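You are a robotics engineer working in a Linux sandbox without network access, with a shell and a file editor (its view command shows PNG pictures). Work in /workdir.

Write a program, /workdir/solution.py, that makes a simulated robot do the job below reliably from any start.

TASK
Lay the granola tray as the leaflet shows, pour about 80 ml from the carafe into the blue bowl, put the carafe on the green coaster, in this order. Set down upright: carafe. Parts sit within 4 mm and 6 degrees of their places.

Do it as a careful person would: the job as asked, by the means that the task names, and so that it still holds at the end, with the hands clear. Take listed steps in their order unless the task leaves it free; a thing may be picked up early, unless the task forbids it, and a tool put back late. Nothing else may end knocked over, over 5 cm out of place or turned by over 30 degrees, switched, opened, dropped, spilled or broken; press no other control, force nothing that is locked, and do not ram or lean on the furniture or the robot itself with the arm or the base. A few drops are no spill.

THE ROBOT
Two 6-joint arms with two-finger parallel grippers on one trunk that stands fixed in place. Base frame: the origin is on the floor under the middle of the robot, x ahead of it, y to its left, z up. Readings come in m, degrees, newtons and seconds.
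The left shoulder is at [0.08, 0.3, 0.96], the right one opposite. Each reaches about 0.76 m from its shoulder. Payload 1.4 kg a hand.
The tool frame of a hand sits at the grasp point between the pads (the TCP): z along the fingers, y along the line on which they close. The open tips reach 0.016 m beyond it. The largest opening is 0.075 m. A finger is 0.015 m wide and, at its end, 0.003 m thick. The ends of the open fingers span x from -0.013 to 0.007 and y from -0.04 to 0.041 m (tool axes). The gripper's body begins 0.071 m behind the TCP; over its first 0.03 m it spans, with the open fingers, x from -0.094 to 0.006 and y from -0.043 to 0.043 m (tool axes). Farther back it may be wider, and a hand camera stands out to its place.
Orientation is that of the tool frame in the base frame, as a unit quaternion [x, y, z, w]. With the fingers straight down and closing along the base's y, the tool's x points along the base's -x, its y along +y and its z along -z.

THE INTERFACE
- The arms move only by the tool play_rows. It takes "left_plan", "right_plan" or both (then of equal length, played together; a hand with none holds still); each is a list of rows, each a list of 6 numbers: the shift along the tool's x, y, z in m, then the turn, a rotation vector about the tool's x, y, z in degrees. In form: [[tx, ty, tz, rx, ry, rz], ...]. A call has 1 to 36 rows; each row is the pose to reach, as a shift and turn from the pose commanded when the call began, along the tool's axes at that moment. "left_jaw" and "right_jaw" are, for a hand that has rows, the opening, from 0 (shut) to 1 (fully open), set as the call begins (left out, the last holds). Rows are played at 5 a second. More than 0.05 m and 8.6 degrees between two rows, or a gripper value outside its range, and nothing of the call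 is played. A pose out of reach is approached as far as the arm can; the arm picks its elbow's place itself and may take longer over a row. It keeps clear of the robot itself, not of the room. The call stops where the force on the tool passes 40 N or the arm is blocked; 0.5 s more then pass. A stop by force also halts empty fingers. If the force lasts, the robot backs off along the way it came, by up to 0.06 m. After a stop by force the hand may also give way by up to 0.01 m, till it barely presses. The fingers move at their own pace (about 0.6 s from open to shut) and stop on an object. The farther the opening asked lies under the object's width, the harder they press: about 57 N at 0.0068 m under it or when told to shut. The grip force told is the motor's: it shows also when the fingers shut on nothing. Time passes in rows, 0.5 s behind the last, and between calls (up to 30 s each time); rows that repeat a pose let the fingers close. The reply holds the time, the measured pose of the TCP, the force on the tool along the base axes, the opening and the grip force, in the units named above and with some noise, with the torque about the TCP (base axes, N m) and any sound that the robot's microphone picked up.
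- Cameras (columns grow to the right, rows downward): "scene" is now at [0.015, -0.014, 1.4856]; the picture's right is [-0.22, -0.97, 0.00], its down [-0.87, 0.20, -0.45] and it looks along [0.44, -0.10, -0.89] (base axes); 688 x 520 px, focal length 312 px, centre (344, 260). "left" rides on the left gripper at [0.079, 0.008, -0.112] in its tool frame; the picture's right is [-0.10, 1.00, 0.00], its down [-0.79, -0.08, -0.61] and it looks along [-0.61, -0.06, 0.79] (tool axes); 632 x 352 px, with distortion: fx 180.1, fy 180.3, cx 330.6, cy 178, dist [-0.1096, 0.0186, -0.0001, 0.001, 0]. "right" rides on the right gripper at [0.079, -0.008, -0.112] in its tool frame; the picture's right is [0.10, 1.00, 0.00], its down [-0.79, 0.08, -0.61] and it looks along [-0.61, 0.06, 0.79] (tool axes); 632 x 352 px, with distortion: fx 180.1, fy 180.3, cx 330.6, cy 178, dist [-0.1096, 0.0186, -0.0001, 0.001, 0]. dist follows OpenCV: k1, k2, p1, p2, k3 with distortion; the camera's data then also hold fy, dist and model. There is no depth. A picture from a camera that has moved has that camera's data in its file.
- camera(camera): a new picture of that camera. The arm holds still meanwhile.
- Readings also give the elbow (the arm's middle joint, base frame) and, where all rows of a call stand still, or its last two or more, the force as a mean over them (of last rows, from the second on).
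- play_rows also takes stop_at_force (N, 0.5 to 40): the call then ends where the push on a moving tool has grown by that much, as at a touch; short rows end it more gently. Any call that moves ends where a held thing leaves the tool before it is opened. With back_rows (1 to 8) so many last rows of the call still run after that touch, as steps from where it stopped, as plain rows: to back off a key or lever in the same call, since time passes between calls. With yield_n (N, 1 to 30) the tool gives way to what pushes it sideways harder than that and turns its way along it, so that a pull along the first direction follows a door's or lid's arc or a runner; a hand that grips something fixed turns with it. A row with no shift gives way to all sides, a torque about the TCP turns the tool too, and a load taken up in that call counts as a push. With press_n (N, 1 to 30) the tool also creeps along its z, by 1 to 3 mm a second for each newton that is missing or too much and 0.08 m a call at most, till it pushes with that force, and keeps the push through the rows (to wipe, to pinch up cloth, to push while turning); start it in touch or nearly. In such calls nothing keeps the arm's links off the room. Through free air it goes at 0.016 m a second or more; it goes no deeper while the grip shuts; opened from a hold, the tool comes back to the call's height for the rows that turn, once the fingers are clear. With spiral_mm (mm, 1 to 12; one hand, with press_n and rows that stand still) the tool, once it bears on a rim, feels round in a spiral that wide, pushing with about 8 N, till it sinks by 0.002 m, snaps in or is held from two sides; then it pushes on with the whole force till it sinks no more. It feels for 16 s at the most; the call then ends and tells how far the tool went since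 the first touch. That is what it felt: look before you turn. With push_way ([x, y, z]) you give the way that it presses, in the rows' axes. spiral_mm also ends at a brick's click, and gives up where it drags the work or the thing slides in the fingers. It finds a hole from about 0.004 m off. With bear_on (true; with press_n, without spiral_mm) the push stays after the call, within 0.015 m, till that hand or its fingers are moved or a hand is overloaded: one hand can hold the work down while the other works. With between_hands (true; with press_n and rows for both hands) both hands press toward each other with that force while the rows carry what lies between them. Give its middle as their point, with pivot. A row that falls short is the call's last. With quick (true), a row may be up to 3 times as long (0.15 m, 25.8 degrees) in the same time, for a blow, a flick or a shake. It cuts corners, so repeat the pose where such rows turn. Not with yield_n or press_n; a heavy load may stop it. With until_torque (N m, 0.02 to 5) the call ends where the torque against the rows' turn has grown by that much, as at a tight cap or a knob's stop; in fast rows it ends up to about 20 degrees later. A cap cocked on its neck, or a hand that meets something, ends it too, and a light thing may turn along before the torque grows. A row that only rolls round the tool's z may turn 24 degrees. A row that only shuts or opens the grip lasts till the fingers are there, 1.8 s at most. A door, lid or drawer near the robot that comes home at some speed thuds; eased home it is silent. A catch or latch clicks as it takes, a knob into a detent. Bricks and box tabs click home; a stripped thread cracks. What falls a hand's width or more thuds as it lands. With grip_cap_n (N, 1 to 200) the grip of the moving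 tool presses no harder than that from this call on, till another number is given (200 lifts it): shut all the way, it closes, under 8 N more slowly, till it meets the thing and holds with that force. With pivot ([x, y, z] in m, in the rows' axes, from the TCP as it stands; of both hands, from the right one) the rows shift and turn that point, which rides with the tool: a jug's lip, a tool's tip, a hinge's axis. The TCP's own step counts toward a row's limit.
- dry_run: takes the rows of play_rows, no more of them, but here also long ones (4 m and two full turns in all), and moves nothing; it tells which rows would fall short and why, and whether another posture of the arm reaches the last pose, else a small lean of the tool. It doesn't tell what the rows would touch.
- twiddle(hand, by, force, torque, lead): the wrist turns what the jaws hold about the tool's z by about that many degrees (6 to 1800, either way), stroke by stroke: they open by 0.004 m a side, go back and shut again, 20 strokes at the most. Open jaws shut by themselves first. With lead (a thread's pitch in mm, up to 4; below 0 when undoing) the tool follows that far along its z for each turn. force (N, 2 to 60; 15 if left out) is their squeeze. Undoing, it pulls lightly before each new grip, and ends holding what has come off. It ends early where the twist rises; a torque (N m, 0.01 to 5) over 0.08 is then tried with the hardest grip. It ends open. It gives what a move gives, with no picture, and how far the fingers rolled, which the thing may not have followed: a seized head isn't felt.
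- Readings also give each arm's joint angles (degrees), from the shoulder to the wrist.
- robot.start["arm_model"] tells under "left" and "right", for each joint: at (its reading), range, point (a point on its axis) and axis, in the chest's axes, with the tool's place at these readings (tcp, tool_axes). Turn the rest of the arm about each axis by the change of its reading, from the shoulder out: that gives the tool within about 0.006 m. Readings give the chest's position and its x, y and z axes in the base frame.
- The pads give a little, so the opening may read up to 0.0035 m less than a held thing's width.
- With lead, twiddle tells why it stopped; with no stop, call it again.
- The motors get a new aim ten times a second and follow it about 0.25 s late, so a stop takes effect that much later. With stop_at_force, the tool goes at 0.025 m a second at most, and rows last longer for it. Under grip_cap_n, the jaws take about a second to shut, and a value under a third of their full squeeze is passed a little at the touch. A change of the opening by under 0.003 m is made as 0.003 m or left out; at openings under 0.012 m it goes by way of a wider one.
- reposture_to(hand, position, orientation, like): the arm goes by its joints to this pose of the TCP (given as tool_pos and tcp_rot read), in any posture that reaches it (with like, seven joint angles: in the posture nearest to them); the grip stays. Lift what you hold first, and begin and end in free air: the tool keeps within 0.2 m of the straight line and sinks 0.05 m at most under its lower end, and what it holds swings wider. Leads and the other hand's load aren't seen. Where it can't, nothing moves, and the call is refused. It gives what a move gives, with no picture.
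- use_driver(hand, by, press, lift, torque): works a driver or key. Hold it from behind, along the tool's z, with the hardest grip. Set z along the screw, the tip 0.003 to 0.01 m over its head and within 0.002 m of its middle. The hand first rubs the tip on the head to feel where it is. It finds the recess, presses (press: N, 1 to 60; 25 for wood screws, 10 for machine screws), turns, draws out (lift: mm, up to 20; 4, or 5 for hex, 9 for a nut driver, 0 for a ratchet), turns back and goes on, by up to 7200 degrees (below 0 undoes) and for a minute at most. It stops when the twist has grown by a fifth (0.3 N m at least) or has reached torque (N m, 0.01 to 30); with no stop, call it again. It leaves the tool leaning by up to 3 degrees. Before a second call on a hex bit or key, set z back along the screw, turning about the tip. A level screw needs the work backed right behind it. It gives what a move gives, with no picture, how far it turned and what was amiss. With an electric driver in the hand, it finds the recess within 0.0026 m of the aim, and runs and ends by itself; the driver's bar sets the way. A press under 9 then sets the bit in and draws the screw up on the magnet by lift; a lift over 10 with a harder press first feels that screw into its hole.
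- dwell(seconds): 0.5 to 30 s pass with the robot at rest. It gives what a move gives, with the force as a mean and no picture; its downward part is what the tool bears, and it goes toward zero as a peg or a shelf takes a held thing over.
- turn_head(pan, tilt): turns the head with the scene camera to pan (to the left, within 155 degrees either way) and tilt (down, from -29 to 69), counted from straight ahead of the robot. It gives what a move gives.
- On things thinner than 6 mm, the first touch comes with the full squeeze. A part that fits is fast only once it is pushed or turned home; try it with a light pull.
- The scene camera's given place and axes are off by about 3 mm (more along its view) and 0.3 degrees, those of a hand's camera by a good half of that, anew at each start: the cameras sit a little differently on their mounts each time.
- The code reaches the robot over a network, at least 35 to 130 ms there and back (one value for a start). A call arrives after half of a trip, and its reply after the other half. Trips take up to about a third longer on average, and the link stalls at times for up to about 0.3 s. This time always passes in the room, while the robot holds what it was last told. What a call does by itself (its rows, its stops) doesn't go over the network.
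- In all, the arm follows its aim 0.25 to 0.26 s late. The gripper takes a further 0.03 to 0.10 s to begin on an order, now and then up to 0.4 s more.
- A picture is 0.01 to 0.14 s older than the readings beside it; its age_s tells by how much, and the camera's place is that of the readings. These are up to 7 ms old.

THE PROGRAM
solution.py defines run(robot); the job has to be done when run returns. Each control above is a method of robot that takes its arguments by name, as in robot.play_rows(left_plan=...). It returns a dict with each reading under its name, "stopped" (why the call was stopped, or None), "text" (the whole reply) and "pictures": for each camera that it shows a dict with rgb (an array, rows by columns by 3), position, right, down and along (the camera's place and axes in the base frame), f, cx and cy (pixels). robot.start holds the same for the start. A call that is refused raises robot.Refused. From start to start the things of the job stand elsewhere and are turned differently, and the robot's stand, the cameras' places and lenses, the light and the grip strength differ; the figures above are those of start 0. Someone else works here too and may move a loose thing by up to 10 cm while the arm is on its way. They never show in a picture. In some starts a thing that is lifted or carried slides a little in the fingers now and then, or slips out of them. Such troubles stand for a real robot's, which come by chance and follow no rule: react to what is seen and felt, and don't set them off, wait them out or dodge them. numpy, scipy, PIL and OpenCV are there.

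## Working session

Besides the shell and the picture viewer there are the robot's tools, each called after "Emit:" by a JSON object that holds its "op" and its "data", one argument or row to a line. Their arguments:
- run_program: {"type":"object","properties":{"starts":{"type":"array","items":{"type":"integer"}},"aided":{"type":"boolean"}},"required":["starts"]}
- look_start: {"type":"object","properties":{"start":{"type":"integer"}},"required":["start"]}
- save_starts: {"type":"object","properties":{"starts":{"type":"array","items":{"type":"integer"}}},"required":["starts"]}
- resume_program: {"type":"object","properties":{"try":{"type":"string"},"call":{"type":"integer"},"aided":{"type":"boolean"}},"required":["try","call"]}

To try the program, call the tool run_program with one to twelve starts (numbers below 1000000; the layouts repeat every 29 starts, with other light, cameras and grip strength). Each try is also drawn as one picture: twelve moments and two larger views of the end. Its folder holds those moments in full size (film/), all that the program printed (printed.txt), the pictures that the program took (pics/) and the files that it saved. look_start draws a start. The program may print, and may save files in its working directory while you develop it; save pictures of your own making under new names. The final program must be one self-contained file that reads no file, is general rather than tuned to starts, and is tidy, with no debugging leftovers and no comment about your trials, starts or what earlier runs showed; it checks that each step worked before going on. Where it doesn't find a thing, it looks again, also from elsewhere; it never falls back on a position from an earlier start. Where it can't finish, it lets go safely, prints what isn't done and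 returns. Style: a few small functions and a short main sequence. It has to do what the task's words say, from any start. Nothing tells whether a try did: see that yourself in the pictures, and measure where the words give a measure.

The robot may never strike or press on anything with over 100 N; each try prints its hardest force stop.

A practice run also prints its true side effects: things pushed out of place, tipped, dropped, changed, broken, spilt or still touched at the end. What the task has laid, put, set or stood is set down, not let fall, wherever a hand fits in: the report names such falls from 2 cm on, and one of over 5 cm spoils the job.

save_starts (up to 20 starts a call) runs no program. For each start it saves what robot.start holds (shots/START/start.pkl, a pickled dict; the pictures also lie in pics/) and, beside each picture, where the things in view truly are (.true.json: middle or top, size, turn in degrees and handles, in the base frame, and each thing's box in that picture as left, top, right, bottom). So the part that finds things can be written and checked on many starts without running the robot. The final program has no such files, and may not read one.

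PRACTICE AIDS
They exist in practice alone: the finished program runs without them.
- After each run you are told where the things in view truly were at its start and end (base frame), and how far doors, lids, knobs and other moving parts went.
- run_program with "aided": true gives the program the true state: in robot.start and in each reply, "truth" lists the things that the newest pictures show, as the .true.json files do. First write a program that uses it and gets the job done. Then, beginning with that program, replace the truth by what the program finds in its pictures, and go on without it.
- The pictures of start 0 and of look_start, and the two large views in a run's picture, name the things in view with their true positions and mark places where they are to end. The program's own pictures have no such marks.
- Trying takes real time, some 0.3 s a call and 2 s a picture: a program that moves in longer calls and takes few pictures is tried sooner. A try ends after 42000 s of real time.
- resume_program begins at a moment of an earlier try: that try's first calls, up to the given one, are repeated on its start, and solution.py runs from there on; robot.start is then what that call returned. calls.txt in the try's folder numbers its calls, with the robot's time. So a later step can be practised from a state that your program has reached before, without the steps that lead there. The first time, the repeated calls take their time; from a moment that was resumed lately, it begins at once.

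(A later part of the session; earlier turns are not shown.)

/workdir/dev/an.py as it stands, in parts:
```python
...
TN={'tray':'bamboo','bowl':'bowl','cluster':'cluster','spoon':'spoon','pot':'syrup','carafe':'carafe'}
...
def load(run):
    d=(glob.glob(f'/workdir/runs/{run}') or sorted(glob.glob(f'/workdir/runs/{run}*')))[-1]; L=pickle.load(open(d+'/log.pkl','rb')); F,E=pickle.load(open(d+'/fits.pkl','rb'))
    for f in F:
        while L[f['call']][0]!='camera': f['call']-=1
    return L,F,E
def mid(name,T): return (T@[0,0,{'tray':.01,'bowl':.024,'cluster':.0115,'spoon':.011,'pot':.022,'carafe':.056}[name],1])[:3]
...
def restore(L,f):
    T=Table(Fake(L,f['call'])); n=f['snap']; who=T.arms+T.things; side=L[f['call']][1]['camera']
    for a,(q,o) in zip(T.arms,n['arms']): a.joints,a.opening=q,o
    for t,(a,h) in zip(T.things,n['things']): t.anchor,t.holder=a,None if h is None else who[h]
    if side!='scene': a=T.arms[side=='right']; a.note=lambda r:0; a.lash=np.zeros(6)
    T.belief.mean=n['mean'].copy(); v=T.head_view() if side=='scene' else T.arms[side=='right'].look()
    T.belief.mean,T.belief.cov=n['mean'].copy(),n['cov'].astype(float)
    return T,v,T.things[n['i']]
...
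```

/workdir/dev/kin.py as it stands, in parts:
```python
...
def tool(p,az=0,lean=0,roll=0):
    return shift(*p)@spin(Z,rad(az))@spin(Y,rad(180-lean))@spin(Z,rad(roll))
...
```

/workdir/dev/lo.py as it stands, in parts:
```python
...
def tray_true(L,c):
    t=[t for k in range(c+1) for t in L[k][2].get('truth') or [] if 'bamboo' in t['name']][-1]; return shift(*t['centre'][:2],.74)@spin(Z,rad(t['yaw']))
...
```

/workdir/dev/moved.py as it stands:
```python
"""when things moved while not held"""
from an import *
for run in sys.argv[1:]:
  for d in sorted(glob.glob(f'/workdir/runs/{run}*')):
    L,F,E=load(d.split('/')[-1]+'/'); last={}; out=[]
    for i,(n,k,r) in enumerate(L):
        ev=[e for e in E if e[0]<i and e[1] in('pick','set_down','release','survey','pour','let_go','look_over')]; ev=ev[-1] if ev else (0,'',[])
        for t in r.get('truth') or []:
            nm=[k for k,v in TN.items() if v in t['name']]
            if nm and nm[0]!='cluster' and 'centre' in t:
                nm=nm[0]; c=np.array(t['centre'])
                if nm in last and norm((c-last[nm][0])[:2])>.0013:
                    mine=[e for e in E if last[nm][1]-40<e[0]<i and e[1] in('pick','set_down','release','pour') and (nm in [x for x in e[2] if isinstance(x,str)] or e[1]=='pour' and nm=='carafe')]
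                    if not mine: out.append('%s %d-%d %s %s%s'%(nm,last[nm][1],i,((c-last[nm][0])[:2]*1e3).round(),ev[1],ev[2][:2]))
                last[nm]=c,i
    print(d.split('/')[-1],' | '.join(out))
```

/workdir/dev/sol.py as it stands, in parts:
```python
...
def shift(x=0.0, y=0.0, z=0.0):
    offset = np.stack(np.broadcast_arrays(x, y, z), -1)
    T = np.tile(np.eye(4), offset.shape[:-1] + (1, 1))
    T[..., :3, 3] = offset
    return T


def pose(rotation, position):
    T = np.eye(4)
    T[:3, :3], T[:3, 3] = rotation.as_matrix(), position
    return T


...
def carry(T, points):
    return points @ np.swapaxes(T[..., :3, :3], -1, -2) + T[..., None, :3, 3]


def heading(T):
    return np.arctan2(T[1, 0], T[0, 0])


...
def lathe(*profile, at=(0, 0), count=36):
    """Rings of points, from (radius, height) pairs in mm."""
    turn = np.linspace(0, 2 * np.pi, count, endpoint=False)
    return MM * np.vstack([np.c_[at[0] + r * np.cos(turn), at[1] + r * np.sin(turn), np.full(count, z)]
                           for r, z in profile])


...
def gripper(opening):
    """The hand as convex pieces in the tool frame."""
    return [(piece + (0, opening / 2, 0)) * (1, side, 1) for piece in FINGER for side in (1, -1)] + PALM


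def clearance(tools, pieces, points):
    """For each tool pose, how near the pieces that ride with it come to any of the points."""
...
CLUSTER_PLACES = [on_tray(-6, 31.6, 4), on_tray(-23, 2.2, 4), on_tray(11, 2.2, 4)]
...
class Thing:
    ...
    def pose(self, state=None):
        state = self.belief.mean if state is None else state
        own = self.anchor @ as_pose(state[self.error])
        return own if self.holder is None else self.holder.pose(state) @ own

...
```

Emit:
{"op": "run_program", "data": {
  "starts": [16,19,21,25,26,27],
  "aided": true
}}

```text
start 16: the program ran to its end; ended at 1090 s after 623 calls; force stops 0; side effects: none; picture: runs/028_start16/film.png
truly, at the start (base frame, m): blue bowl middle [0.551, 0.294, 0.768], turned -92.0 degrees; breakfast spoon middle [0.448, -0.397, 0.754], turned -76.0 degrees; syrup pot middle [0.543, -0.301, 0.766], turned -166.0 degrees; large granola cluster middle [0.421, 0.413, 0.755], turned -92.0 degrees; large granola cluster middle [0.398, 0.344, 0.755], turned -42.0 degrees; large granola cluster middle [0.416, 0.274, 0.755], turned 8.0 degrees; bamboo granola tray middle [0.474, 0.044, 0.75], turned 13.0 degrees; carafe middle [0.593, -0.438, 0.8], turned -166.0 degrees; green coaster top [0.391, -0.041, 0.752], turned -167.0 degrees; breakfast parts tray middle [0.493, 0.341, 0.745], turned -92.0 degrees; breakfast fittings tray middle [0.521, -0.379, 0.745], turned -166.0 degrees
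truly, at the end (base frame, m): blue bowl middle [0.472, 0.049, 0.772], turned 178.0 degrees; breakfast spoon middle [0.583, 0.062, 0.758], turned 103.0 degrees; syrup pot middle [0.359, 0.086, 0.77], turned -128.0 degrees; large granola cluster middle [0.468, 0.069, 0.763], turned 126.0 degrees; large granola cluster middle [0.489, 0.04, 0.763], turned -134.0 degrees; large granola cluster middle [0.455, 0.035, 0.763], turned -92.0 degrees; bamboo granola tray middle [0.478, 0.041, 0.75], turned 12.0 degrees; carafe middle [0.393, -0.041, 0.808], turned -45.0 degrees; green coaster top [0.394, -0.044, 0.752], turned -168.0 degrees
the bowl is not where it was; looking again
injected; looking again
serve 0.9617177447270076 right
levels 0.074 0.0315 83.18687167356593
76 ml poured

start 19: the program ran to its end; ended at 1011 s after 604 calls; force stops 0; side effects: none; picture: runs/028_start19/film.png
truly, at the start (base frame, m): blue bowl middle [0.557, 0.31, 0.768], turned -90.0 degrees; breakfast spoon middle [0.577, -0.35, 0.756], turned 132.0 degrees; syrup pot middle [0.538, -0.479, 0.769], turned 42.0 degrees; large granola cluster middle [0.422, 0.424, 0.755], turned -90.0 degrees; large granola cluster middle [0.402, 0.355, 0.755], turned -40.0 degrees; large granola cluster middle [0.423, 0.285, 0.755], turned 10.0 degrees; bamboo granola tray middle [0.476, -0.029, 0.75], turned 17.0 degrees; carafe middle [0.43, -0.381, 0.801], turned 42.0 degrees; green coaster top [0.399, -0.12, 0.752], turned -163.0 degrees; breakfast parts tray middle [0.497, 0.355, 0.745], turned -90.0 degrees; breakfast fittings tray middle [0.521, -0.4, 0.747], turned 42.0 degrees
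truly, at the end (base frame, m): blue bowl middle [0.47, -0.022, 0.772], turned -136.0 degrees; breakfast spoon middle [0.583, 0.003, 0.758], turned 108.0 degrees; syrup pot middle [0.358, 0.005, 0.77], turned 108.0 degrees; large granola cluster middle [0.487, -0.026, 0.763], turned 177.0 degrees; large granola cluster middle [0.453, -0.034, 0.763], turned -177.0 degrees; large granola cluster middle [0.464, -0.001, 0.763], turned -11.0 degrees; bamboo granola tray middle [0.48, -0.03, 0.75], turned 17.0 degrees; carafe middle [0.402, -0.119, 0.808], turned -171.0 degrees; green coaster top [0.403, -0.121, 0.752], turned -163.0 degrees
injected; looking again
the left arm was stopped: stopped in row 6 (left hand): the held thing left the tool; the commanded pose is now the measured one; looking again
serve 0.5512766762610302 right
levels 0.08 0.0375 81.06741573033707
76 ml poured

start 21: the program ran to its end; ended at 793 s after 476 calls; force stops 0; side effects: none; picture: runs/028_start21/film.png
truly, at the start (base frame, m): blue bowl middle [0.546, 0.278, 0.768], turned -89.0 degrees; breakfast spoon middle [0.452, -0.421, 0.754], turned -105.0 degrees; syrup pot middle [0.582, -0.384, 0.766], turned 165.0 degrees; large granola cluster middle [0.408, 0.389, 0.755], turned -89.0 degrees; large granola cluster middle [0.39, 0.319, 0.755], turned -39.0 degrees; large granola cluster middle [0.412, 0.25, 0.755], turned 11.0 degrees; bamboo granola tray middle [0.486, -0.005, 0.75], turned -88.0 degrees; carafe middle [0.558, -0.528, 0.8], turned 165.0 degrees; green coaster top [0.418, 0.093, 0.752], turned 92.0 degrees; breakfast parts tray middle [0.485, 0.321, 0.745], turned -89.0 degrees; breakfast fittings tray middle [0.525, -0.441, 0.745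], turned 165.0 degrees; granola bar middle [0.66, -0.77, 0.748], turned -87.0 degrees
truly, at the end (base frame, m): blue bowl middle [0.496, 0.001, 0.772], turned -134.0 degrees; breakfast spoon middle [0.491, -0.113, 0.758], turned 2.0 degrees; syrup pot middle [0.551, 0.104, 0.77], turned -139.0 degrees; large granola cluster middle [0.517, 0.005, 0.763], turned -162.0 degrees; large granola cluster middle [0.486, -0.015, 0.763], turned 147.0 degrees; large granola cluster middle [0.489, 0.018, 0.763], turned 13.0 degrees; bamboo granola tray middle [0.486, -0.006, 0.75], turned -88.0 degrees; carafe middle [0.418, 0.097, 0.808], turned -64.0 degrees; green coaster top [0.418, 0.092, 0.752], turned 92.0 degrees
injected; looking again
serve 0.8505503885998137 right
levels 0.0725 0.0325 83.81845062093437
levels 0.0725 0.028 85.15864037230352
79 ml poured

start 25: the program ran to its end; ended at 1178 s after 473 calls; force stops 0; side effects: none; picture: runs/028_start25/film.png
truly, at the start (base frame, m): blue bowl middle [0.509, 0.162, 0.768], turned -88.0 degrees; breakfast spoon middle [0.452, -0.602, 0.754], turned -28.0 degrees; syrup pot middle [0.445, -0.467, 0.766], turned -118.0 degrees; large granola cluster middle [0.37, 0.272, 0.755], turned -88.0 degrees; large granola cluster middle [0.353, 0.201, 0.755], turned -38.0 degrees; large granola cluster middle [0.376, 0.133, 0.755], turned 12.0 degrees; bamboo granola tray middle [0.437, -0.139, 0.75], turned -105.0 degrees; carafe middle [0.58, -0.523, 0.8], turned -118.0 degrees; green coaster top [0.4, -0.025, 0.752], turned 75.0 degrees; breakfast parts tray middle [0.448, 0.205, 0.745], turned -88.0 degrees; breakfast fittings tray middle [0.488, -0.536, 0.745], turned -118.0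 degrees; breakfast leaflet middle [0.743, -0.099, 0.873], turned -91.0 degrees
truly, at the end (base frame, m): blue bowl middle [0.45, -0.135, 0.772], turned -81.0 degrees; breakfast spoon middle [0.452, -0.602, 0.754], turned -28.0 degrees; syrup pot middle [0.445, -0.467, 0.766], turned -118.0 degrees; large granola cluster middle [0.37, 0.272, 0.755], turned -88.0 degrees; large granola cluster middle [0.468, -0.14, 0.763], turned -132.0 degrees; large granola cluster middle [0.421, -0.036, 0.763], turned -95.0 degrees; bamboo granola tray middle [0.437, -0.139, 0.75], turned -105.0 degrees; carafe middle [0.58, -0.523, 0.8], turned -118.0 degrees; green coaster top [0.4, -0.025, 0.752], turned 75.0 degrees; breakfast fittings tray middle [0.488, -0.536, 0.745], turned -118.0 degrees
injected; looking again
not found: cluster; looking again
not found: cluster; looking again
not found: cluster; looking again
not found: cluster; looking again
not found: cluster; looking again
not found: cluster; looking again
not found: cluster; looking again
not found: cluster; looking again
not found: cluster; looking again
Not done: lay the tray, pour the milk, put the carafe on the coaster (it did not work with the cluster)

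start 26: the program ran to its end; ended at 691 s after 409 calls; force stops 0; side effects: none; picture: runs/028_start26/film.png
truly, at the start (base frame, m): blue bowl middle [0.509, 0.345, 0.768], turned -81.0 degrees; breakfast spoon middle [0.496, -0.361, 0.754], turned 81.0 degrees; syrup pot middle [0.371, -0.412, 0.766], turned -9.0 degrees; large granola cluster middle [0.359, 0.438, 0.755], turned -81.0 degrees; large granola cluster middle [0.35, 0.366, 0.755], turned -31.0 degrees; large granola cluster middle [0.38, 0.301, 0.755], turned 19.0 degrees; bamboo granola tray middle [0.433, 0.027, 0.75], turned -73.0 degrees; carafe middle [0.379, -0.267, 0.8], turned -9.0 degrees; green coaster top [0.342, 0.104, 0.752], turned 107.0 degrees; breakfast fittings tray middle [0.422, -0.349, 0.745], turned -9.0 degrees; breakfast parts tray middle [0.443, 0.381, 0.745], turned -81.0 degrees; breakfast leaflet middle [0.733, -0.011, 0.873], turned -83.0 degrees
truly, at the end (base frame, m): blue bowl middle [0.445, 0.038, 0.772], turned -114.0 degrees; breakfast spoon middle [0.466, -0.075, 0.758], turned 17.0 degrees; syrup pot middle [0.468, 0.15, 0.77], turned 114.0 degrees; bamboo granola tray middle [0.433, 0.027, 0.75], turned -73.0 degrees; carafe middle [0.343, 0.102, 0.808], turned -32.0 degrees; breakfast fittings tray middle [0.422, -0.349, 0.745], turned -9.0 degrees; breakfast parts tray middle [0.447, 0.383, 0.745], turned -81.0 degrees
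injected; looking again
serve 0.7102752340724832 left
levels 0.0745 0.0335 82.98045920859795
73 ml poured

start 27: the program ran to its end; ended at 804 s after 469 calls; force stops 0; side effects: none; picture: runs/028_start27/film.png
truly, at the start (base frame, m): blue bowl middle [0.507, 0.373, 0.768], turned -80.0 degrees; breakfast spoon middle [0.481, -0.273, 0.754], turned 100.0 degrees; syrup pot middle [0.38, -0.361, 0.766], turned 10.0 degrees; large granola cluster middle [0.355, 0.463, 0.755], turned -80.0 degrees; large granola cluster middle [0.347, 0.391, 0.755], turned -30.0 degrees; large granola cluster middle [0.379, 0.326, 0.755], turned 20.0 degrees; bamboo granola tray middle [0.412, 0.063, 0.75], turned -85.0 degrees; carafe middle [0.34, -0.221, 0.8], turned 10.0 degrees; green coaster top [0.339, 0.157, 0.752], turned 95.0 degrees; breakfast fittings tray middle [0.408, -0.286, 0.745], turned 10.0 degrees; breakfast parts tray middle [0.441, 0.407, 0.745], turned -80.0 degrees; granola bar middle [0.61, -0.67, 0.748], turned -87.0 degrees
truly, at the end (base frame, m): blue bowl middle [0.424, 0.07, 0.772], turned -134.0 degrees; breakfast spoon middle [0.421, -0.044, 0.758], turned 5.0 degrees; syrup pot middle [0.471, 0.175, 0.77], turned 86.0 degrees; bamboo granola tray middle [0.412, 0.063, 0.75], turned -85.0 degrees; carafe middle [0.34, 0.16, 0.808], turned 18.0 degrees; breakfast parts tray middle [0.447, 0.414, 0.745], turned -80.0 degrees
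the cluster is no longer seen in the fingers; looking again
injected; looking again
serve 0.6442966731897395 left
the left arm was stopped: stopped in row 11 (left hand): the held thing left the tool; the commanded pose is now the measured one; looking again
serve 0.7292015830476727 left
levels 0.0785 0.021500000000000002 81.58915486077186
101 ml poured
```

```bash
cd /workdir/dev; python3 score.py 028 | cut -c1-220 | grep -v "not found"; python3 moved.py 028 | cut -c1-700; cat lv2.py
```

```text
028_start16 624 bo(2,-3)! ca(-0,2) cl(2,-2) cl(-1,-3)! cl(-0,-5)! sp(-1,-1)y1 sy(1,1) | picks Lbo Lbo Lcl Lcl Lcl Lcl Lcl Lcl Lcl Lcl Rsp Lsp Lsp Rpo Rca 
      15 pick the bowl is not where it was
      169 set_down injected
      pour at 600 believed 82.7 true [82] at45 45.0/45 before cl(0,2) cl(-1,1) cl(-1,-0)
028_start19 605 bo(-1,-1) ca(-1,3) cl(-1,1) cl(-4,2)! cl(-3,-0) sp(0,1)y1 sy(2,1) | picks Lbo Lcl Rcl Rcl Lcl Lcl Lcl Rcl Lcl Rcl Rsp Lsp Rpo Rca 
      72 set_down injected
      233 pick the left arm was stopped: stopped in row 6 (left hand): the held thing left the tool; the commanded pose is no
      pour at 570 believed 80.5 true [80] at45 45.1/45 before cl(-0,-0) cl(-2,-1) cl(-2,-2)
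028_start21 477 bo(-1,-2) ca(-5,1)! cl(-4,-0)! cl(-1,2) cl(-2,-3) sp(-1,1)y0 sy(0,1) | picks Lbo Lcl Lcl Rcl Rcl Lcl Lcl Rsp Rpo Lpo Rca 
      167 set_down injected
      pour at 440 believed 83.6 true [83] at45 45.1/44 before cl(-1,1) cl(0,2) cl(-1,-1)
028_start25 474 bo(-1,-0) ca(434,303)! cl(-1,-1) sp(335,134)y-13! sy(423,25)! | picks Lbo Rcl Rcl 
      91 set_down injected
028_start26 410 bo(-1,3) ca(2,1) cl(-4,2)! cl(-0,1) cl(-1,1) sp(-1,2)y0 sy(1,1) | picks Lbo Lcl Lcl Lcl Lcl Lcl Rsp Rpo Lca 
      128 set_down injected
      pour at 378 believed 82.9 true [83] at45 44.7/44 before cl(-4,2)! cl(-0,1) cl(-1,1)
028_start27 470 bo(0,1) ca(-3,2)! cl(-0,0) cl(1,1) cl(-2,-1) sp(-1,-0)y0 sy(2,1) | picks Lbo Lcl Lcl Lcl Lcl Lcl Rsp Rpo Lpo Lca Lca 
      120 pick the cluster is no longer seen in the fingers
      149 set_down injected
      404 pour the left arm was stopped: stopped in row 11 (left hand): the held thing left the tool; the commanded pose is n
      pour at 439 believed 81.6 true [88] at45 45.0/51 before cl(-0,0) cl(1,1) cl(-2,-1)
      pour at 439 believed 81.6 true [88] at45 45.0/51 before cl(-0,0) cl(1,1) cl(-2,-1)
028_start16 bowl 233-234 [ 2. -2.] pick['left', 'cluster'] | bowl 278-279 [ 1. -1.] pick['left', 'cluster'] | bowl 492-493 [ 1. -1.] pick['left', 'spoon'] | bowl 601-602 [ 4. -6.] pour['right'] | spoon 601-602 [ 3. -4.] pour['right']
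028_start19 bowl 98-99 [-1. -2.] pick['right', 'cluster'] | bowl 138-139 [1. 1.] pick['right', 'cluster'] | bowl 145-146 [2. 1.] pick['right', 'cluster'] | bowl 258-259 [ 2. -1.] pick['left', 'cluster'] | tray 258-259 [ 2. -1.] pick['left', 'cluster'] | bowl 300-301 [-1. -3.] pick['right', 'cluster'] | carafe 428-429 [2. 1.] pick['right', 'spoon'] | bowl 566-567 [-4.  3.] pour['right'] | bowl 568-569 [ 2. -2.] pour['right']
028_start21 bowl 132-133 [-1. -4.] release['left', 'cluster'] | bowl 445-446 [-3.  5.] pour['right'] | bowl 447-448 [ 2. -3.] pour['right']
028_start25 
028_start26 bowl 209-210 [1. 1.] release['left', 'cluster']
028_start27 
from an import *
def cyl(v,P,S=5):
    eye,up=(inv(P)@v.pose())[:3,3],P[Z,:3]; H=MM*np.arange(105,-3,-1/S)
    arc=np.arctan2(eye[Y],eye[X])+rad(np.linspace(-80,80,40*S)); x,y=24.5*MM*np.cos(arc),24.5*MM*np.sin(arc)
    W=np.stack(np.broadcast_arrays(x,y,H[:,None]-(up[X]*x+up[Y]*y)/up[Z]),-1); uv=v.pixels(carry(P,W)).astype(np.float32)
    im=cv2.remap(v.rgb[...,::-1],uv,None,cv2.INTER_CUBIC); lo,hi=np.percentile(im,(1,99.5)); im=((im-lo)/(hi-lo)*255).clip(0,255).astype(np.uint8).copy()
    for h in range(0,101,10): cv2.putText(im,str(h),(0,int((105-h)*S)+4),0,.35,(0,0,255),1)
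    return im
def get(L,F,c):
    f=[f for f in F if f['call']<=c and f['name']=='carafe'][-1]; T,v,th=restore(L,f); T.see(v,th); return f,v,th
if __name__=='__main__':
    ims=[];raw=[]
    for a in sys.argv[1:]:
        run,cs=a.split(':'); L,F,E=load(run)
        for c in cs.split(','):
            f,v,th=get(L,F,int(c)); im=cyl(v,th.pose()); line=milk_line(v,th); pad=np.full((len(im),60,3),255,np.uint8)
            for h,s,t in zip(HEIGHTS,*line): cv2.circle(pad,(int(s*59),int((105-h*1e3)*5)),1,(0,0,0),-1); cv2.circle(pad,(int(t*59),int((105-h*1e3)*5)),1,(255,0,0),-1)
            cv2.putText(im,'%.1f'%(1e3*milk_level([line],0,1)),(130,15),0,.6,(255,0,0),2)
            cv2.putText(im,'%d %.0f'%(f['call'],deg(slant(th.pose()))),(40,15),0,.5,(0,0,255),2)
            ims.append(np.hstack([im,pad]))
    cv2.imwrite('a.png',U.mont(ims,min(7,len(ims)),1))
```

```bash
cd /workdir/dev; python3 an.py 028_start27 carafe 375 445 | cut -c1-1500; python3 - <<'E'
from an import *
for r,lo,hi in (('16',592,606),('19',560,574),('21',436,452)):
    L,F,E=load('028_start%s/'%r); print(r)
    for c in range(lo,hi):
        n,k,x=L[c]; tr={t['name']:t for t in x.get('truth') or []}
        print('  ',c,n[:4],len(k.get('right_plan',[])) or '', x.get('right_ft_force',''), [(tr[a]['centre'],tr[a]['tilt']) for a in ('carafe','blue bowl') if a in tr]) if n!='camera' else None
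E
```

```text
== release ['left', 'pot', 'tray'] 
== look_over ['left'] 
== survey ['carafe'] | 385 cara 36/51  [-0.9  1.8 -0.5] 
== serve [] 
== pick ['left', 'carafe'] | 389 cara 78/118  [-0.6 -1.   1.7] | 393 cara 106/134  [-0.6 -0.7  2. ] | 398 cara 100/129  [-0.7 -0.7  2. ] | 400 cara 75/108  [-0.9 -1.6  2. ] | 402 cara* 53/108  [-2.2 -1.6  2. ] t1/1 
== pour ['left'] 
== TROUBLE pour the left arm was stopped: stopped in row 11 (left hand): the held thing left the tool; the commanded pose is now the measured one 
== TROUBLE serve the left arm was stopped: stopped in row 11 (left hand): the held thing left the tool; the commanded pose is now the measured one 
== let_go ['carafe'] 
== survey ['carafe'] | 410 cara 23/50  [ 2.6 -7.1 -3.5] t0/10 
== serve [] 
== pick ['left', 'carafe'] | 414 cara 57/124  [-0.7 -5.6 -2.9] t0/10 | 420 cara 72/135  [-0.8 -2.7 -2.2] t0/10 | 424 cara 73/129  [-0.6 -3.2 -2.4] t0/10 | 429 cara 56/106  [-0.5 -3.6 -2.2] t0/10 | 431 cara* 57/105  [ 0.6 -2.7 -2.1] t1/11 
== pour ['left'] | 435 cara* 62/105  [ 0.2 -0.6 -2.7] t1/11 | 437 cara* 75/105  [1.  1.5 1.5] t45/51 | 442 cara* 67/108  [ 1.2  2.6 -1. ] t10/17 | 444 cara* 68/108  [ 0.2  2.8 -2.1] t1/7 
== set_down ['left', 'carafe']
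16
   593 play 36 [-2.0, -5.9, -3.0] [([0.453, 0.061, 0.861], 1), ([0.468, 0.055, 0.772], 0)]
   594 play 6 [0.7, 1.1, -0.7] [([0.454, 0.066, 0.854], 1), ([0.468, 0.055, 0.772], 0)]
   595 play 4 [0.0, 0.7, -4.1] [([0.451, 0.067, 0.858], 2), ([0.468, 0.055, 0.772], 0)]
   597 play 14 [1.1, -0.9, -1.3] [([0.429, 0.085, 0.848], 45), ([0.468, 0.055, 0.772], 0)]
   599 play 27 [-4.5, -3.5, -2.6] [([0.425, 0.093, 0.832], 82), ([0.468, 0.055, 0.772], 0)]
   600 dwel  [-6.0, -2.7, -2.4] [([0.426, 0.093, 0.833], 82), ([0.468, 0.055, 0.772], 0)]
   602 play 20 [-0.6, 0.8, -0.7] [([0.44, 0.08, 0.858], 11), ([0.472, 0.049, 0.772], 0)]
   604 play 6 [0.3, 0.0, 0.2] [([0.455, 0.065, 0.852], 1), ([0.472, 0.049, 0.772], 0)]
19
   561 play 7 [-0.9, -0.3, -4.4] [([0.431, -0.38, 0.823], 1), ([0.472, -0.023, 0.772], 0)]
   564 play 32 [-0.6, -0.2, -1.1] [([0.459, -0.009, 0.85], 0), ([0.472, -0.023, 0.772], 0)]
   565 play 4 [-0.6, 0.1, -4.7] [([0.457, -0.011, 0.851], 2), ([0.472, -0.023, 0.772], 0)]
   567 play 13 [0.9, 0.1, -0.7] [([0.442, 0.012, 0.847], 45), ([0.468, -0.02, 0.777], 8)]
   569 play 26 [-4.5, -1.5, -1.7] [([0.438, 0.021, 0.83], 80), ([0.47, -0.022, 0.772], 0)]
   570 dwel  [-3.5, -1.5, -1.8] [([0.439, 0.021, 0.83], 80), ([0.47, -0.022, 0.772], 0)]
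   572 play 20 [-2.1, -4.6, -1.3] [([0.452, -0.004, 0.857], 11), ([0.47, -0.022, 0.772], 0)]
21
   437 play 13 [5.3, 4.9, -2.6] [([0.465, 0.036, 0.848], 44), ([0.497, -0.001, 0.772], 0)]
   439 play 28 [-6.2, -1.9, -2.8] [([0.46, 0.041, 0.835], 82), ([0.497, -0.001, 0.772], 0)]
   440 dwel  [-5.5, -2.1, -1.8] [([0.46, 0.042, 0.836], 83), ([0.497, -0.001, 0.772], 0)]
   442 play 20 [-2.5, -4.2, -2.0] [([0.478, 0.019, 0.86], 10), ([0.497, -0.001, 0.772], 0)]
   444 play 6 [-0.6, -1.4, -0.5] [([0.486, 0.012, 0.851], 0), ([0.497, -0.001, 0.772], 0)]
   446 play 14 [2.1, 2.0, 0.4] [([0.467, 0.037, 0.845], 45), ([0.494, 0.004, 0.778], 11)]
   448 play 28 [-6.6, -2.2, -1.6] [([0.46, 0.039, 0.828], 84), ([0.496, 0.001, 0.772], 0)]
   449 dwel  [-6.3, -2.1, -1.3] [([0.461, 0.039, 0.828], 84), ([0.496, 0.001, 0.772], 0)]
   451 play 20 [-2.8, -4.2, -0.5] [([0.482, 0.021, 0.863], 11), ([0.496, 0.001, 0.772], 0)]
```

```bash
cd /workdir/dev; cat > cl4.py <<'E'
"""in-hand estimates of each stage carried to the last look; errors (ahead, side, up); then the true shift at release and the final miss"""
from an import *
from lo import tray_true
R=[]
for run in sys.argv[1:]:
  for d in sorted(glob.glob(f'/workdir/runs/{run}*')):
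    L,F,E=load(d.split('/')[-1]+'/'); ev=[e for e in E if e[1] in('pick','set_down','release','look_over') or e[1][:7]=='TROUBLE']
    for a,b,c,e in zip(ev,ev[1:],ev[2:],ev[3:]):
        if (a[1],b[1],c[1],e[1])!=('pick','set_down','release','look_over') or a[2][1]!='cluster': continue
        s=a[2][0]=='right'; fs=[f for f in F if a[0]<f['call']<=c[0] and f['name']=='cluster']; calls=sorted({f['call'] for f in fs}); row=[]
        if len(calls)!=9: continue
        last=fs[-1]; k=last['call']; G=tray_true(L,k)@inv(last['tray']); tool=G@last['tools'][s]; y=tool[:3,1]*(1,1,0); y/=norm(y); A=np.array([np.cross(y,(0,0,1)),y,(0,0,1)])*1e3
        near=lambda k,P:min([t for t in L[k][2]['truth'] if 'cluster' in t['name']],key=lambda t:norm(t['centre']-P))
        t=near(k,mid('cluster',G@last['pose']))
        if t['tilt']>15: continue
        for k2 in [calls[i] for i in (2,3,4,5,8)]:
            f=[f for f in fs if f['call']==k2][-1]; row+=list(A@(mid('cluster',tool@inv(f['tools'][s])@f['pose'])-t['centre']))
        t1=near(e[0]+2,np.array(t['centre'])); P=min([(tray_true(L,e[0]+2)@p)[:3,3] for p in CLUSTER_PLACES],key=lambda p:norm(p-t1['centre']))
        row+=list(A@np.subtract(t1['centre'],t['centre']))+list(A@(t1['centre']-P))[:2]
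        b0=(inv(fs[0]['tray'])@fs[0]['pose'])[:2,3]
        if norm(P[:2]-t1['centre'][:2])<.012: R.append(row+[deg(np.arccos(-tool[2,2])),0 if norm(b0)>.17 else 1 if norm(b0)<.05 else 2])
R=np.array(R); print('before grip | after | lifted | over bowl | last | shift from last look | miss')
for m,n in enumerate(('first','re-pick')):
    A=R[R[:,-1]==m]; print(n,len(A)); print(A[:,:20].mean(0)); print(A[:,:20].std(0)); print('miss',np.percentile(norm(A[:,18:20],axis=1),[25,50,75,90]))
    for lo,hi in ((0,20),(20,31),(31,50)):
        B=A[(A[:,-2]>=lo)&(A[:,-2]<hi)]; print('  lean',lo,len(B),'last',B[:,12:14].mean(0),B[:,12:14].std(0),'miss',B[:,18:20].mean(0),B[:,18:20].std(0))
E
python3 cl4.py 023 024 027 028
```

```text
before grip | after | lifted | over bowl | last | shift from last look | miss
first 40
[ 0.1 -0.1 -0.2 -0.5 -0.4 -0.2 -0.2 -0.4  0.  -0.  -0.3 -0.2  0.2 -0.3 -0.3  0.4 -0.2 -1.8 -0.1 -0. ]
[2.3 3.  1.2 1.7 1.5 1.1 1.6 1.3 1.1 1.6 1.2 1.  1.5 1.2 0.9 1.9 1.5 1.1 2.  1.8]
miss [1.3 2.1 3.2 4.5]
  lean 0 11 last [ 0.5 -0.4] [1.1 1. ] miss [-0.2 -0.3] [2.4 2.2]
  lean 20 12 last [-0.3  0.1] [1.8 1.2] miss [0.3 0.1] [1.9 1.5]
  lean 31 17 last [ 0.4 -0.4] [1.4 1.2] miss [-0.5  0.1] [1.6 1.7]
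re-pick 22
[ 0.1  0.8 -0.1 -1.4  0.4 -0.2 -1.1  0.5  0.4 -0.8  0.5  0.2 -0.5  0.5  0.1  0.   0.9 -1.2  0.3  0.6]
[2.1 1.2 1.3 1.8 1.4 1.3 1.8 1.4 0.9 1.8 1.3 0.9 1.7 1.3 0.8 0.9 1.9 1.  1.9 2.4]
miss [1.7 2.5 3.6 4.7]
  lean 0 7 last [0.3 0.3] [1.  0.8] miss [-1.2  1.6] [0.7 2.3]
  lean 20 5 last [-1.1  1.2] [1.8 1.2] miss [1.9 0.8] [1.8 1.9]
  lean 31 10 last [-0.8  0.3] [1.8 1.6] miss [ 0.5 -0.1] [1.7 2.4]
```

```bash
cd /workdir/dev; cat > cl5.py <<'E'
"""true miss of a cluster at: release call, opened, retreat 1, retreat 2; and the believed miss at the release"""
from an import *
from lo import tray_true
R=[];N=[]
for run in sys.argv[1:]:
  for d in sorted(glob.glob(f'/workdir/runs/{run}*')):
    L,F,E=load(d.split('/')[-1]+'/')
    for c,n,r in E:
        if n!='release' or r[1]!='cluster': continue
        s=r[0]=='right'; f=[f for f in F if f['call']<=c and f['name']=='cluster'][-1]; T0=tray_true(L,c); tool=T0@inv(f['tray'])@f['tools'][s]; y=tool[:3,1]*(1,1,0); y/=norm(y); A=np.array([np.cross(y,(0,0,1)),y,(0,0,1)])*1e3
        b=mid('cluster',T0@inv(f['tray'])@f['pose']); P=min([(T0@p)[:3,3] for p in CLUSTER_PLACES],key=lambda p:norm(p-b))+(0,0,.0115)
        if norm(P-b)>.012: continue
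        ts=[min([t for t in L[k][2]['truth'] if 'cluster' in t['name']],key=lambda t:norm(t['centre']-P)) for k in (c,c+1,c+2,c+3)]
        if ts[0]['tilt']>15: continue
        st=[x for k,m,x in E if m=='settle' and k<=c][-1]; e=[A@(t['centre']-P) for t in ts]
        p0=[g for g in F if g['name']=='cluster' and g['call']>[k for k,m,x in E if m=='pick' and k<c][-1]][0]; re=norm((inv(p0['tray'])@p0['pose'])[:2,3])<.05
        R.append(np.r_[e[0],e[1]-e[0],e[3]-e[1],e[3],-A@st['g1'][:3],-A@st['g0'][:3],st['n'],deg(np.arccos(-tool[2,2])),ts[0]['tilt'],re]); N.append((d[-11:],c))
R=np.array(R); print('held | opening | retreat | final | believed at end | believed before the settle')
for m in (0,1): A=R[R[:,-1]==m]; print(len(A),A.mean(0)); print('  ',A.std(0))
for i in np.argsort(-norm(R[:,9:11],axis=1))[:14]: print(N[i],R[i,:15].round().astype(int),R[i,18:].round().astype(int))
E
python3 cl5.py 023 024 027 028
```

```text
held | opening | retreat | final | believed at end | believed before the settle
60 [-0.1  0.1  1.1  0.  -0.1 -0.9 -0.1  0.2 -0.7 -0.1  0.2 -0.5  0.2  0.1  0.  -0.4 -0.1 -0.1  1.3 25.8  1.2  0. ]
   [1.7 1.3 1.  0.5 0.6 1.1 0.5 0.9 1.  1.9 1.7 0.  0.8 0.5 1.  1.1 1.1 1.4 1.3 8.9 1.1 0. ]
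22 [ 0.5 -0.1  0.8 -0.1  0.1 -0.8 -0.   0.8 -0.5  0.4  0.7 -0.5  0.  -0.   0.3 -0.5  0.   0.1  1.3 27.   0.8  1. ]
   [ 1.6  1.2  1.   0.3  0.7  1.2  0.9  1.7  0.6  2.   2.2  0.   0.3  0.6  1.   0.9  1.1  1.   1.4 10.   0.6  0. ]
('/023_start0', 611) [ 0  2  0  0  0  0 -2  4  0 -2  5  0  0  1  2] [ 2 16  0  1]
('/023_start0', 358) [ 2  1  1  0  0  0  0  4 -1  2  5  0  0  0  1] [ 0 35  0  1]
('027_start23', 84) [ 5  0  1  0 -1 -1  0  0  0  5 -1  0  0  0  1] [ 0 29  1  0]
('027_start21', 211) [4 2 0 0 0 0 0 0 0 4 2 0 0 1 1] [ 0 23  0  0]
('028_start21', 132) [ 0 -2  1  3 -2 -1  0  0  0  3 -4  0  0  0 -1] [ 1 33  1  0]
('/023_start1', 212) [ 0 -1  1  0  0  0 -2 -3 -1 -2 -4  0  0  0  1] [0 8 3 0]
('/024_start1', 133) [ 4  2  1  0  0  0  0  0 -1  4  2  0  4  1 -1] [ 3 15  1  0]
('027_start23', 273) [ 4 -3  1  0  0 -1  0  0  0  4 -3  0  1  0 -1] [ 5 13  1  0]
('/023_start0', 397) [ 2  0  1  0  0  0  0  3 -1  3  3  0  0  1  1] [ 0 29  1  1]
('/023_start0', 439) [ 3 -1  2  0  0  0  1  1 -2  4  0  0  1  0  2] [ 1 28  1  1]
('/024_start1', 183) [ 3 -1  1  0  0  0  1  2 -1  4  1  0  0  1  0] [ 0 26  1  1]
('024_start17', 188) [-2  3  1  0  0  0  0  0 -1 -2  3  0  0  0 -1] [ 2 33  0  0]
('028_start16', 143) [ 1  2  1  0  0 -1  0  1  0  0  4  0  0  0 -2] [ 4 16  3  0]
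('/023_start0', 650) [-1  1  1  0  0  0 -1  2 -1 -2  3  0  0  0  1] [ 0 16  1  1]
```

```bash
cd /workdir/dev; cat > reg.py <<'E'
"""registration: errors of bowl, pot and spoon at look_overs, along the base's axes, per run and arm"""
from lo import *
np.set_printoptions(precision=1); Z_=[]
for run in sys.argv[1:]:
  for d in sorted(glob.glob(f'/workdir/runs/{run}*')):
    L,F,E=load(d.split('/')[-1]+'/'); R={}
    for c,n,r in [e for e in E if e[1]=='look_over']:
        k=sorted({f['call'] for f in F if f['call']>c})[:2][-1]; T0=tray_true(L,k)
        for name,f in {f['name']:f for f in F if f['call']==k and f['ok']}.items():
            ts=[t for t in L[k][2]['truth'] if TN[name] in t['name'] and t['tilt']<3]
            if name in('bowl','pot') and ts:
                e=(mid(name,T0@inv(f['tray'])@f['pose'])-ts[0]['centre'])[:2]*1e3
                if norm(e)<6: R.setdefault((name[0],r[0][0]),[]).append(e)
    print(d.split('/')[-1][2:],'yaw%4.0f'%deg(heading(T0)),' '.join('%s%s%d %s±%s'%(*k,len(x),np.mean(x,0),np.std(x,0)) if len(x)>2 else '%s%s %s'%(*k,np.mean(x,0)) for k,x in sorted(R.items())))
E
python3 reg.py 024 027 028
```

```text
4_start0 yaw-104 bl [-0.5  0.2] br3 [-1.1 -0.1]±[0.8 0.2] pr [-0.6 -1.5]
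4_start1 yaw -91 bl4 [-1.1 -0.3]±[0.4 0.3] br3 [ 0.3 -0.8]±[1.  0.6] pr [ 0.3 -1.4]
4_start11 yaw -87 bl [-0.3 -0.9] br6 [-0.3 -0.7]±[0.6 0.5]
4_start17 yaw -85 bl4 [ 0.3 -1.7]±[0.5 0.7] br [-0.9 -0.4] pl [1.4 0.3] pr [ 0.4 -0.7]
4_start20 yaw -81 bl [-1.6  0.4] br [-1.7 -0.1] pr [-1.7 -0.1]
4_start6 yaw 171 bl [0.2 0.2]
7_start12 yaw-176 bl [-0.2  1. ] br [-1.3  0.7]
7_start16 yaw  13 bl3 [0.5 0.5]±[0.8 0.2]
7_start19 yaw  17 bl [-0.   0.1] br [ 0.1 -0.1]
7_start21 yaw -88 bl4 [-0.1 -0.1]±[0.2 0.3]
7_start22 yaw -15 bl6 [0.2 0.4]±[0.8 0.4] br5 [-0.7  0.1]±[0.4 0.7] pr [-1.   0.1]
7_start23 yaw 156 bl8 [0.3 0.7]±[0.6 0.6] br3 [ 0. -0.]±[0.2 0.4] pr [-1.1 -1. ]
8_start16 yaw  12 bl10 [-0.1  0.5]±[0.6 0.6] br [-0.4 -0.1] pr [ 0.5 -0.5]
8_start19 yaw  17 bl5 [-0.1  0.3]±[0.2 0.1] br6 [-0.4 -0.8]±[0.2 0.7] pr [-2.8 -1.8]
8_start21 yaw -88 bl6 [-0.  -0.3]±[0.3 0.8] br4 [-0.4 -0.6]±[0.1 0.2] pl [-0.1 -0.5] pr [-0.8 -0.3]
8_start25 yaw-105 bl [-0.3 -0.8] br [-0.5 -0.5]
8_start26 yaw -73 bl5 [-0.5 -0.1]±[0.5 0.2] br [-0.7 -0.2] pr [-1.3 -0.2]
8_start27 yaw -85 bl6 [-0.2  0.1]±[0.4 0.3] br [-0.6 -0.6] pl [-0.4  0.8] pr [-0.7 -1.3]
```

```bash
cd /workdir/dev; cat > bp2.py <<'E'
"""believed clearance of the fingers from the bowl at each call in the bowl, against true moves of the bowl"""
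from an import *
from lo import tray_true
dense=lathe(*[(np.interp(z,[5,11,20,30,40,47],[38,43,46,49,52,55]),z) for z in range(5,48,3)],count=120)
R=[];N=[]
for run in sys.argv[1:]:
  for d in sorted(glob.glob(f'/workdir/runs/{run}*')):
    L,F,E=load(d.split('/')[-1]+'/'); ev=[e for e in E if e[1] in('pick','set_down','release','look_over','survey','pour')]; last=None
    for i,(n,k,r) in enumerate(L):
        b=[t for t in r.get('truth') or [] if 'bowl' in t['name']]; e=[x for x in ev if x[0]<i]
        if not b or not e: continue
        p=np.array(b[0]['centre']); moved=last is not None and norm(p-last)>.0013; was=last; last=p; e=e[-1]
        if n!='play_rows' or e[1] not in('pick','set_down','release') or e[2][1]!='cluster' or was is None: continue
        side=e[2][0]; f=[f for f in F if f['call']<=i][-1]; s=side=='right'; T,v,_=restore(L,f) if 0 else (None,None,None)
        snap=f['snap']; q=snap['arms'][s][0]; rd=lambda x:pose(Rotation.from_quat(x[side+'_tcp_rot']),x[side+'_tool_pos']); j=max(j for j in range(f['call']) if L[j][0]!='camera')
        tool=tray_true(L,i)@inv(f['tray'])@f['tools'][s]@inv(rd(L[j][2]))@rd(r); B=shift(*(was-(0,0,.024)))
        if norm(tool[:3,3]-B[:3,3])>.09: continue
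        c=clearance(tool[None],gripper(r[side+'_opening'])[:4],carry(B,dense))[0]*1e3; loc=carry(inv(tool@np.eye(4)),carry(B,dense))
        R.append((c,moved,deg(np.arccos(-tool[2,2])))); 
        if moved: N.append('%s %d %s+%d c%.1f l%.0f o%.0f z%.0f'%(d[-2:],i,e[1][:4],i-e[0],c,R[-1][2],r[side+'_opening']*1e3,(tool[2,3]-B[2,3])*1e3))
R=np.array(R)
for lo,hi in ((-9,0),(0,1),(1,2),(2,3),(3,4),(4,6),(6,9),(9,99)): m=(R[:,0]>=lo)&(R[:,0]<hi); print(lo,hi,m.sum(),int(R[m,1].sum()),end=' | ')
print(); print(' | '.join(N))
E
python3 bp2.py 024_start0 024_start1 024_start17 024_start20 027 028
```

```text
-9 0 21 3 | 0 1 18 1 | 1 2 32 6 | 2 3 61 4 | 3 4 62 4 | 4 6 123 10 | 6 9 237 7 | 9 99 396 2 | 
t1 90 rele+2 c5.1 l28 o34 z24 | t1 91 rele+3 c20.0 l28 o34 z62 | t1 133 set_+11 c5.9 l16 o28 z24 | t1 159 pick+15 c5.9 l28 o39 z23 | t1 213 pick+19 c7.0 l33 o27 z24 | t1 230 rele+2 c7.8 l34 o34 z25 | t1 250 pick+11 c3.0 l34 o39 z22 | t1 274 rele+2 c7.5 l35 o35 z24 | 11 219 rele+2 c4.1 l34 o35 z24 | 17 97 rele+2 c-2.2 l22 o34 z22 | 17 98 rele+3 c8.2 l22 o34 z56 | 17 97 rele+2 c-2.2 l22 o34 z22 | 17 98 rele+3 c8.2 l22 o34 z56 | 16 93 rele+1 c-0.1 l15 o35 z22 | 21 213 rele+2 c5.9 l23 o33 z59 | 22 201 pick+9 c3.8 l8 o39 z17 | 22 205 pick+13 c3.6 l7 o39 z18 | 22 207 pick+15 c4.8 l8 o0 z21 | 22 450 pick+11 c2.8 l15 o28 z23 | 22 506 set_+13 c7.6 l36 o28 z24 | 22 509 rele+1 c4.8 l36 o35 z24 | 22 510 rele+2 c18.8 l36 o35 z58 | 23 85 rele+1 c5.6 l29 o35 z25 | 23 103 pick+9 c4.8 l40 o39 z23 | 23 112 pick+18 c5.0 l41 o28 z23 | 23 457 pick+11 c1.9 l15 o39 z24 | 23 476 set_+13 c2.7 l16 o28 z24 | 23 479 rele+1 c0.7 l16 o35 z24 | 16 234 pick+12 c2.6 l15 o28 z21 | 16 279 pick+16 c1.5 l8 o27 z22 | 19 99 pick+20 c3.7 l22 o28 z19 | 19 139 pick+13 c1.9 l40 o39 z20 | 19 146 pick+20 c3.0 l39 o28 z23 |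 19 259 pick+12 c1.6 l34 o39 z19 | 19 301 pick+10 c8.6 l28 o27 z23 | 21 133 rele+1 c1.3 l34 o36 z23 | 26 210 rele+1 c2.0 l15 o34 z21
```

```bash
cd /workdir/dev; cat > bp3.py <<'E'
from an import *
from lo import tray_true
D=[]
for run in sys.argv[1:]:
  for d in sorted(glob.glob(f'/workdir/runs/{run}*')):
    L,F,E=load(d.split('/')[-1]+'/'); ev=[e for e in E if e[1] in('pick','set_down','release','look_over','survey','pour')]; last=None
    for i,(n,k,r) in enumerate(L):
        b=[t for t in r.get('truth') or [] if 'bowl' in t['name']]; e=[x for x in ev if x[0]<i]
        if not b or not e: continue
        p=np.array(b[0]['centre']); was=last; last=p; e=e[-1]
        if n!='play_rows' or e[1] not in('pick','set_down','release') or e[2][1]!='cluster' or was is None: continue
        side=e[2][0]; f=[f for f in F if f['call']<=i][-1]; s=side=='right'; rd=lambda x:pose(Rotation.from_quat(x[side+'_tcp_rot']),x[side+'_tool_pos']); j=max(j for j in range(f['call']) if L[j][0]!='camera')
        tool=tray_true(L,i)@inv(f['tray'])@f['tools'][s]@inv(rd(L[j][2]))@rd(r); B=shift(*(p-(0,0,.024))); T=inv(B)@tool
        if norm(T[:2,3])<.04 and T[2,3]<.032 and b[0]['tilt']<2: D.append((T,r[side+'_opening'],p-was,e[1][:4]+'+%d'%(i-e[0]),d[-11:]+':%d'%i))
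pickle.dump(D,open('bp.pkl','wb')); print(len(D))
E
python3 bp3.py 023 024_start0 024_start1/ 024_start17 024_start20 027 028; cat > bp4.py <<'E'
from an import *
D=pickle.load(open('bp.pkl','rb'))
def ring(z,r): return lathe((r,z),count=180)
print('per event: gap to the rings at z=15,25,35,46; nearest point of the rim ring in the tool frame')
for T,o,d,what,name in D:
    if norm(d)>.0013 and what!='rele+2':
        g=[clearance(T[None],gripper(o)[:4],ring(z,r))[0]*1e3 for z,r in ((15,44.5),(25,47.5),(35,50.5),(46,54.5))]
        P=ring(46,54.5); gg=[clearance(T[None],gripper(o)[:4],p[None])[0] for p in P[::3]]; p=P[::3][np.argmin(gg)]
        print(name[-11:],what,'l%.0f'%deg(np.arccos(-T[2,2])),np.round(g).astype(int),(carry(inv(T),p[None])[0]*1e3-(0,np.sign(carry(inv(T),p[None])[0,1])*o*500,0)).round().astype(int),'push·n %.1f'%(d[:2]@p[:2]/norm(p[:2])*1e3),'of %.1f'%(norm(d)*1e3))
E
python3 bp4.py | tail -32
```

```text
Traceback (most recent call last):
  File "/workdir/dev/bp3.py", line 6, in <module>
    L,F,E=load(d.split('/')[-1]+'/'); ev=[e for e in E if e[1] in('pick','set_down','release','look_over','survey','pour')]; last=None
          ~~~~^^^^^^^^^^^^^^^^^^^^^^
  File "/workdir/dev/an.py", line 9, in load
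    d=(glob.glob(f'/workdir/runs/{run}') or sorted(glob.glob(f'/workdir/runs/{run}*')))[-1]; L=pickle.load(open(d+'/log.pkl','rb')); F,E=pickle.load(open(d+'/fits.pkl','rb'))
      ~~~~~~~~~~~~~~~~~~~~~~~~~~~~~~~~~~~~~~~~~~~~~~~~~~~~~~~~~~~~~~~~~~~~~~~~~~~~~~~~~^^^^
IndexError: list index out of range
Traceback (most recent call last):
  File "/workdir/dev/bp4.py", line 2, in <module>
    D=pickle.load(open('bp.pkl','rb'))
                  ~~~~^^^^^^^^^^^^^^^
FileNotFoundError: [Errno 2] No such file or directory: 'bp.pkl'
```

```bash
cd /workdir/dev; python3 bp3.py 023 024_start0 024_start1 024_start20 027 028; python3 bp4.py | tail -32
```

```text
640
per event: gap to the rings at z=15,25,35,46; nearest point of the rim ring in the tool frame
_start0:336 pick+9 l34 [3 3 3 4] [-31  15  -6] push·n -0.2 of 1.4
_start0:345 pick+18 l35 [2 3 2 3] [-32  12  -5] push·n -2.9 of 3.2
_start0:378 pick+9 l28 [2 2 1 0] [-31  11  -8] push·n -0.4 of 1.4
_start0:385 pick+16 l28 [2 1 0 0] [-30  13  -9] push·n -1.7 of 2.0
_start0:418 pick+10 l28 [3 2 2 1] [-34  10  -7] push·n -1.6 of 2.0
_start0:543 pick+11 l34 [10 10  9  7] [ 14  29 -36] push·n 0.1 of 4.1
_start0:597 pick+18 l16 [7 6 5 4] [ 11 -22 -26] push·n -1.7 of 2.2
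_start0:636 pick+14 l16 [7 6 5 4] [ 13 -20 -26] push·n 0.8 of 1.4
_start1:133 set_+11 l16 [8 7 6 5] [ 12 -22 -26] push·n -1.3 of 1.4
_start1:159 pick+15 l28 [7 6 5 5] [-35  17  -7] push·n -0.6 of 2.2
_start1:213 pick+19 l33 [8 8 8 9] [-37 -17  -2] push·n -1.3 of 3.2
_start1:250 pick+11 l34 [4 5 4 5] [-35 -15  -5] push·n 0.9 of 3.6
_start16:93 rele+1 l15 [4 3 2 1] [  8 -18 -28] push·n 1.6 of 2.0
start22:450 pick+11 l15 [6 5 4 4] [ 11  21 -26] push·n 1.3 of 3.2
start22:506 set_+13 l36 [7 7 7 8] [-37  15  -2] push·n -1.3 of 1.4
start22:509 rele+1 l36 [6 6 7 7] [-37  14  -2] push·n 2.1 of 3.2
_start23:85 rele+1 l29 [7 6 6 6] [-34  16  -5] push·n -0.6 of 2.0
start23:103 pick+9 l40 [5 5 6 4] [ 13 -28 -40] push·n -3.6 of 3.6
start23:112 pick+18 l41 [4 4 5 6] [ 11 -33 -41] push·n -0.8 of 2.2
start23:457 pick+11 l15 [3 2 1 1] [  6  19 -25] push·n -1.8 of 2.8
start23:476 set_+13 l16 [4 4 2 2] [ 10 -17 -26] push·n -0.6 of 1.4
start23:479 rele+1 l16 [5 4 3 2] [  7 -21 -25] push·n 2.7 of 3.2
start16:234 pick+12 l15 [4 3 2 1] [  8  19 -28] push·n -2.0 of 2.8
start16:279 pick+16 l8 [3 3 3 3] [ 10  20 -26] push·n -1.0 of 1.4
start19:139 pick+13 l40 [2 3 4 4] [ 11  30 -43] push·n -1.4 of 1.4
start19:146 pick+20 l39 [2 3 3 4] [-33  14  -4] push·n -1.0 of 2.2
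start19:259 pick+12 l34 [4 4 4 5] [-36  16  -8] push·n 1.2 of 2.2
start19:301 pick+10 l28 [9 8 7 7] [-39  15  -6] push·n -2.1 of 3.2
start21:133 rele+1 l34 [4 4 4 2] [ 10 -24 -35] push·n -0.3 of 4.1
start26:210 rele+1 l15 [3 2 2 1] [  9 -17 -28] push·n -1.0 of 1.4
```

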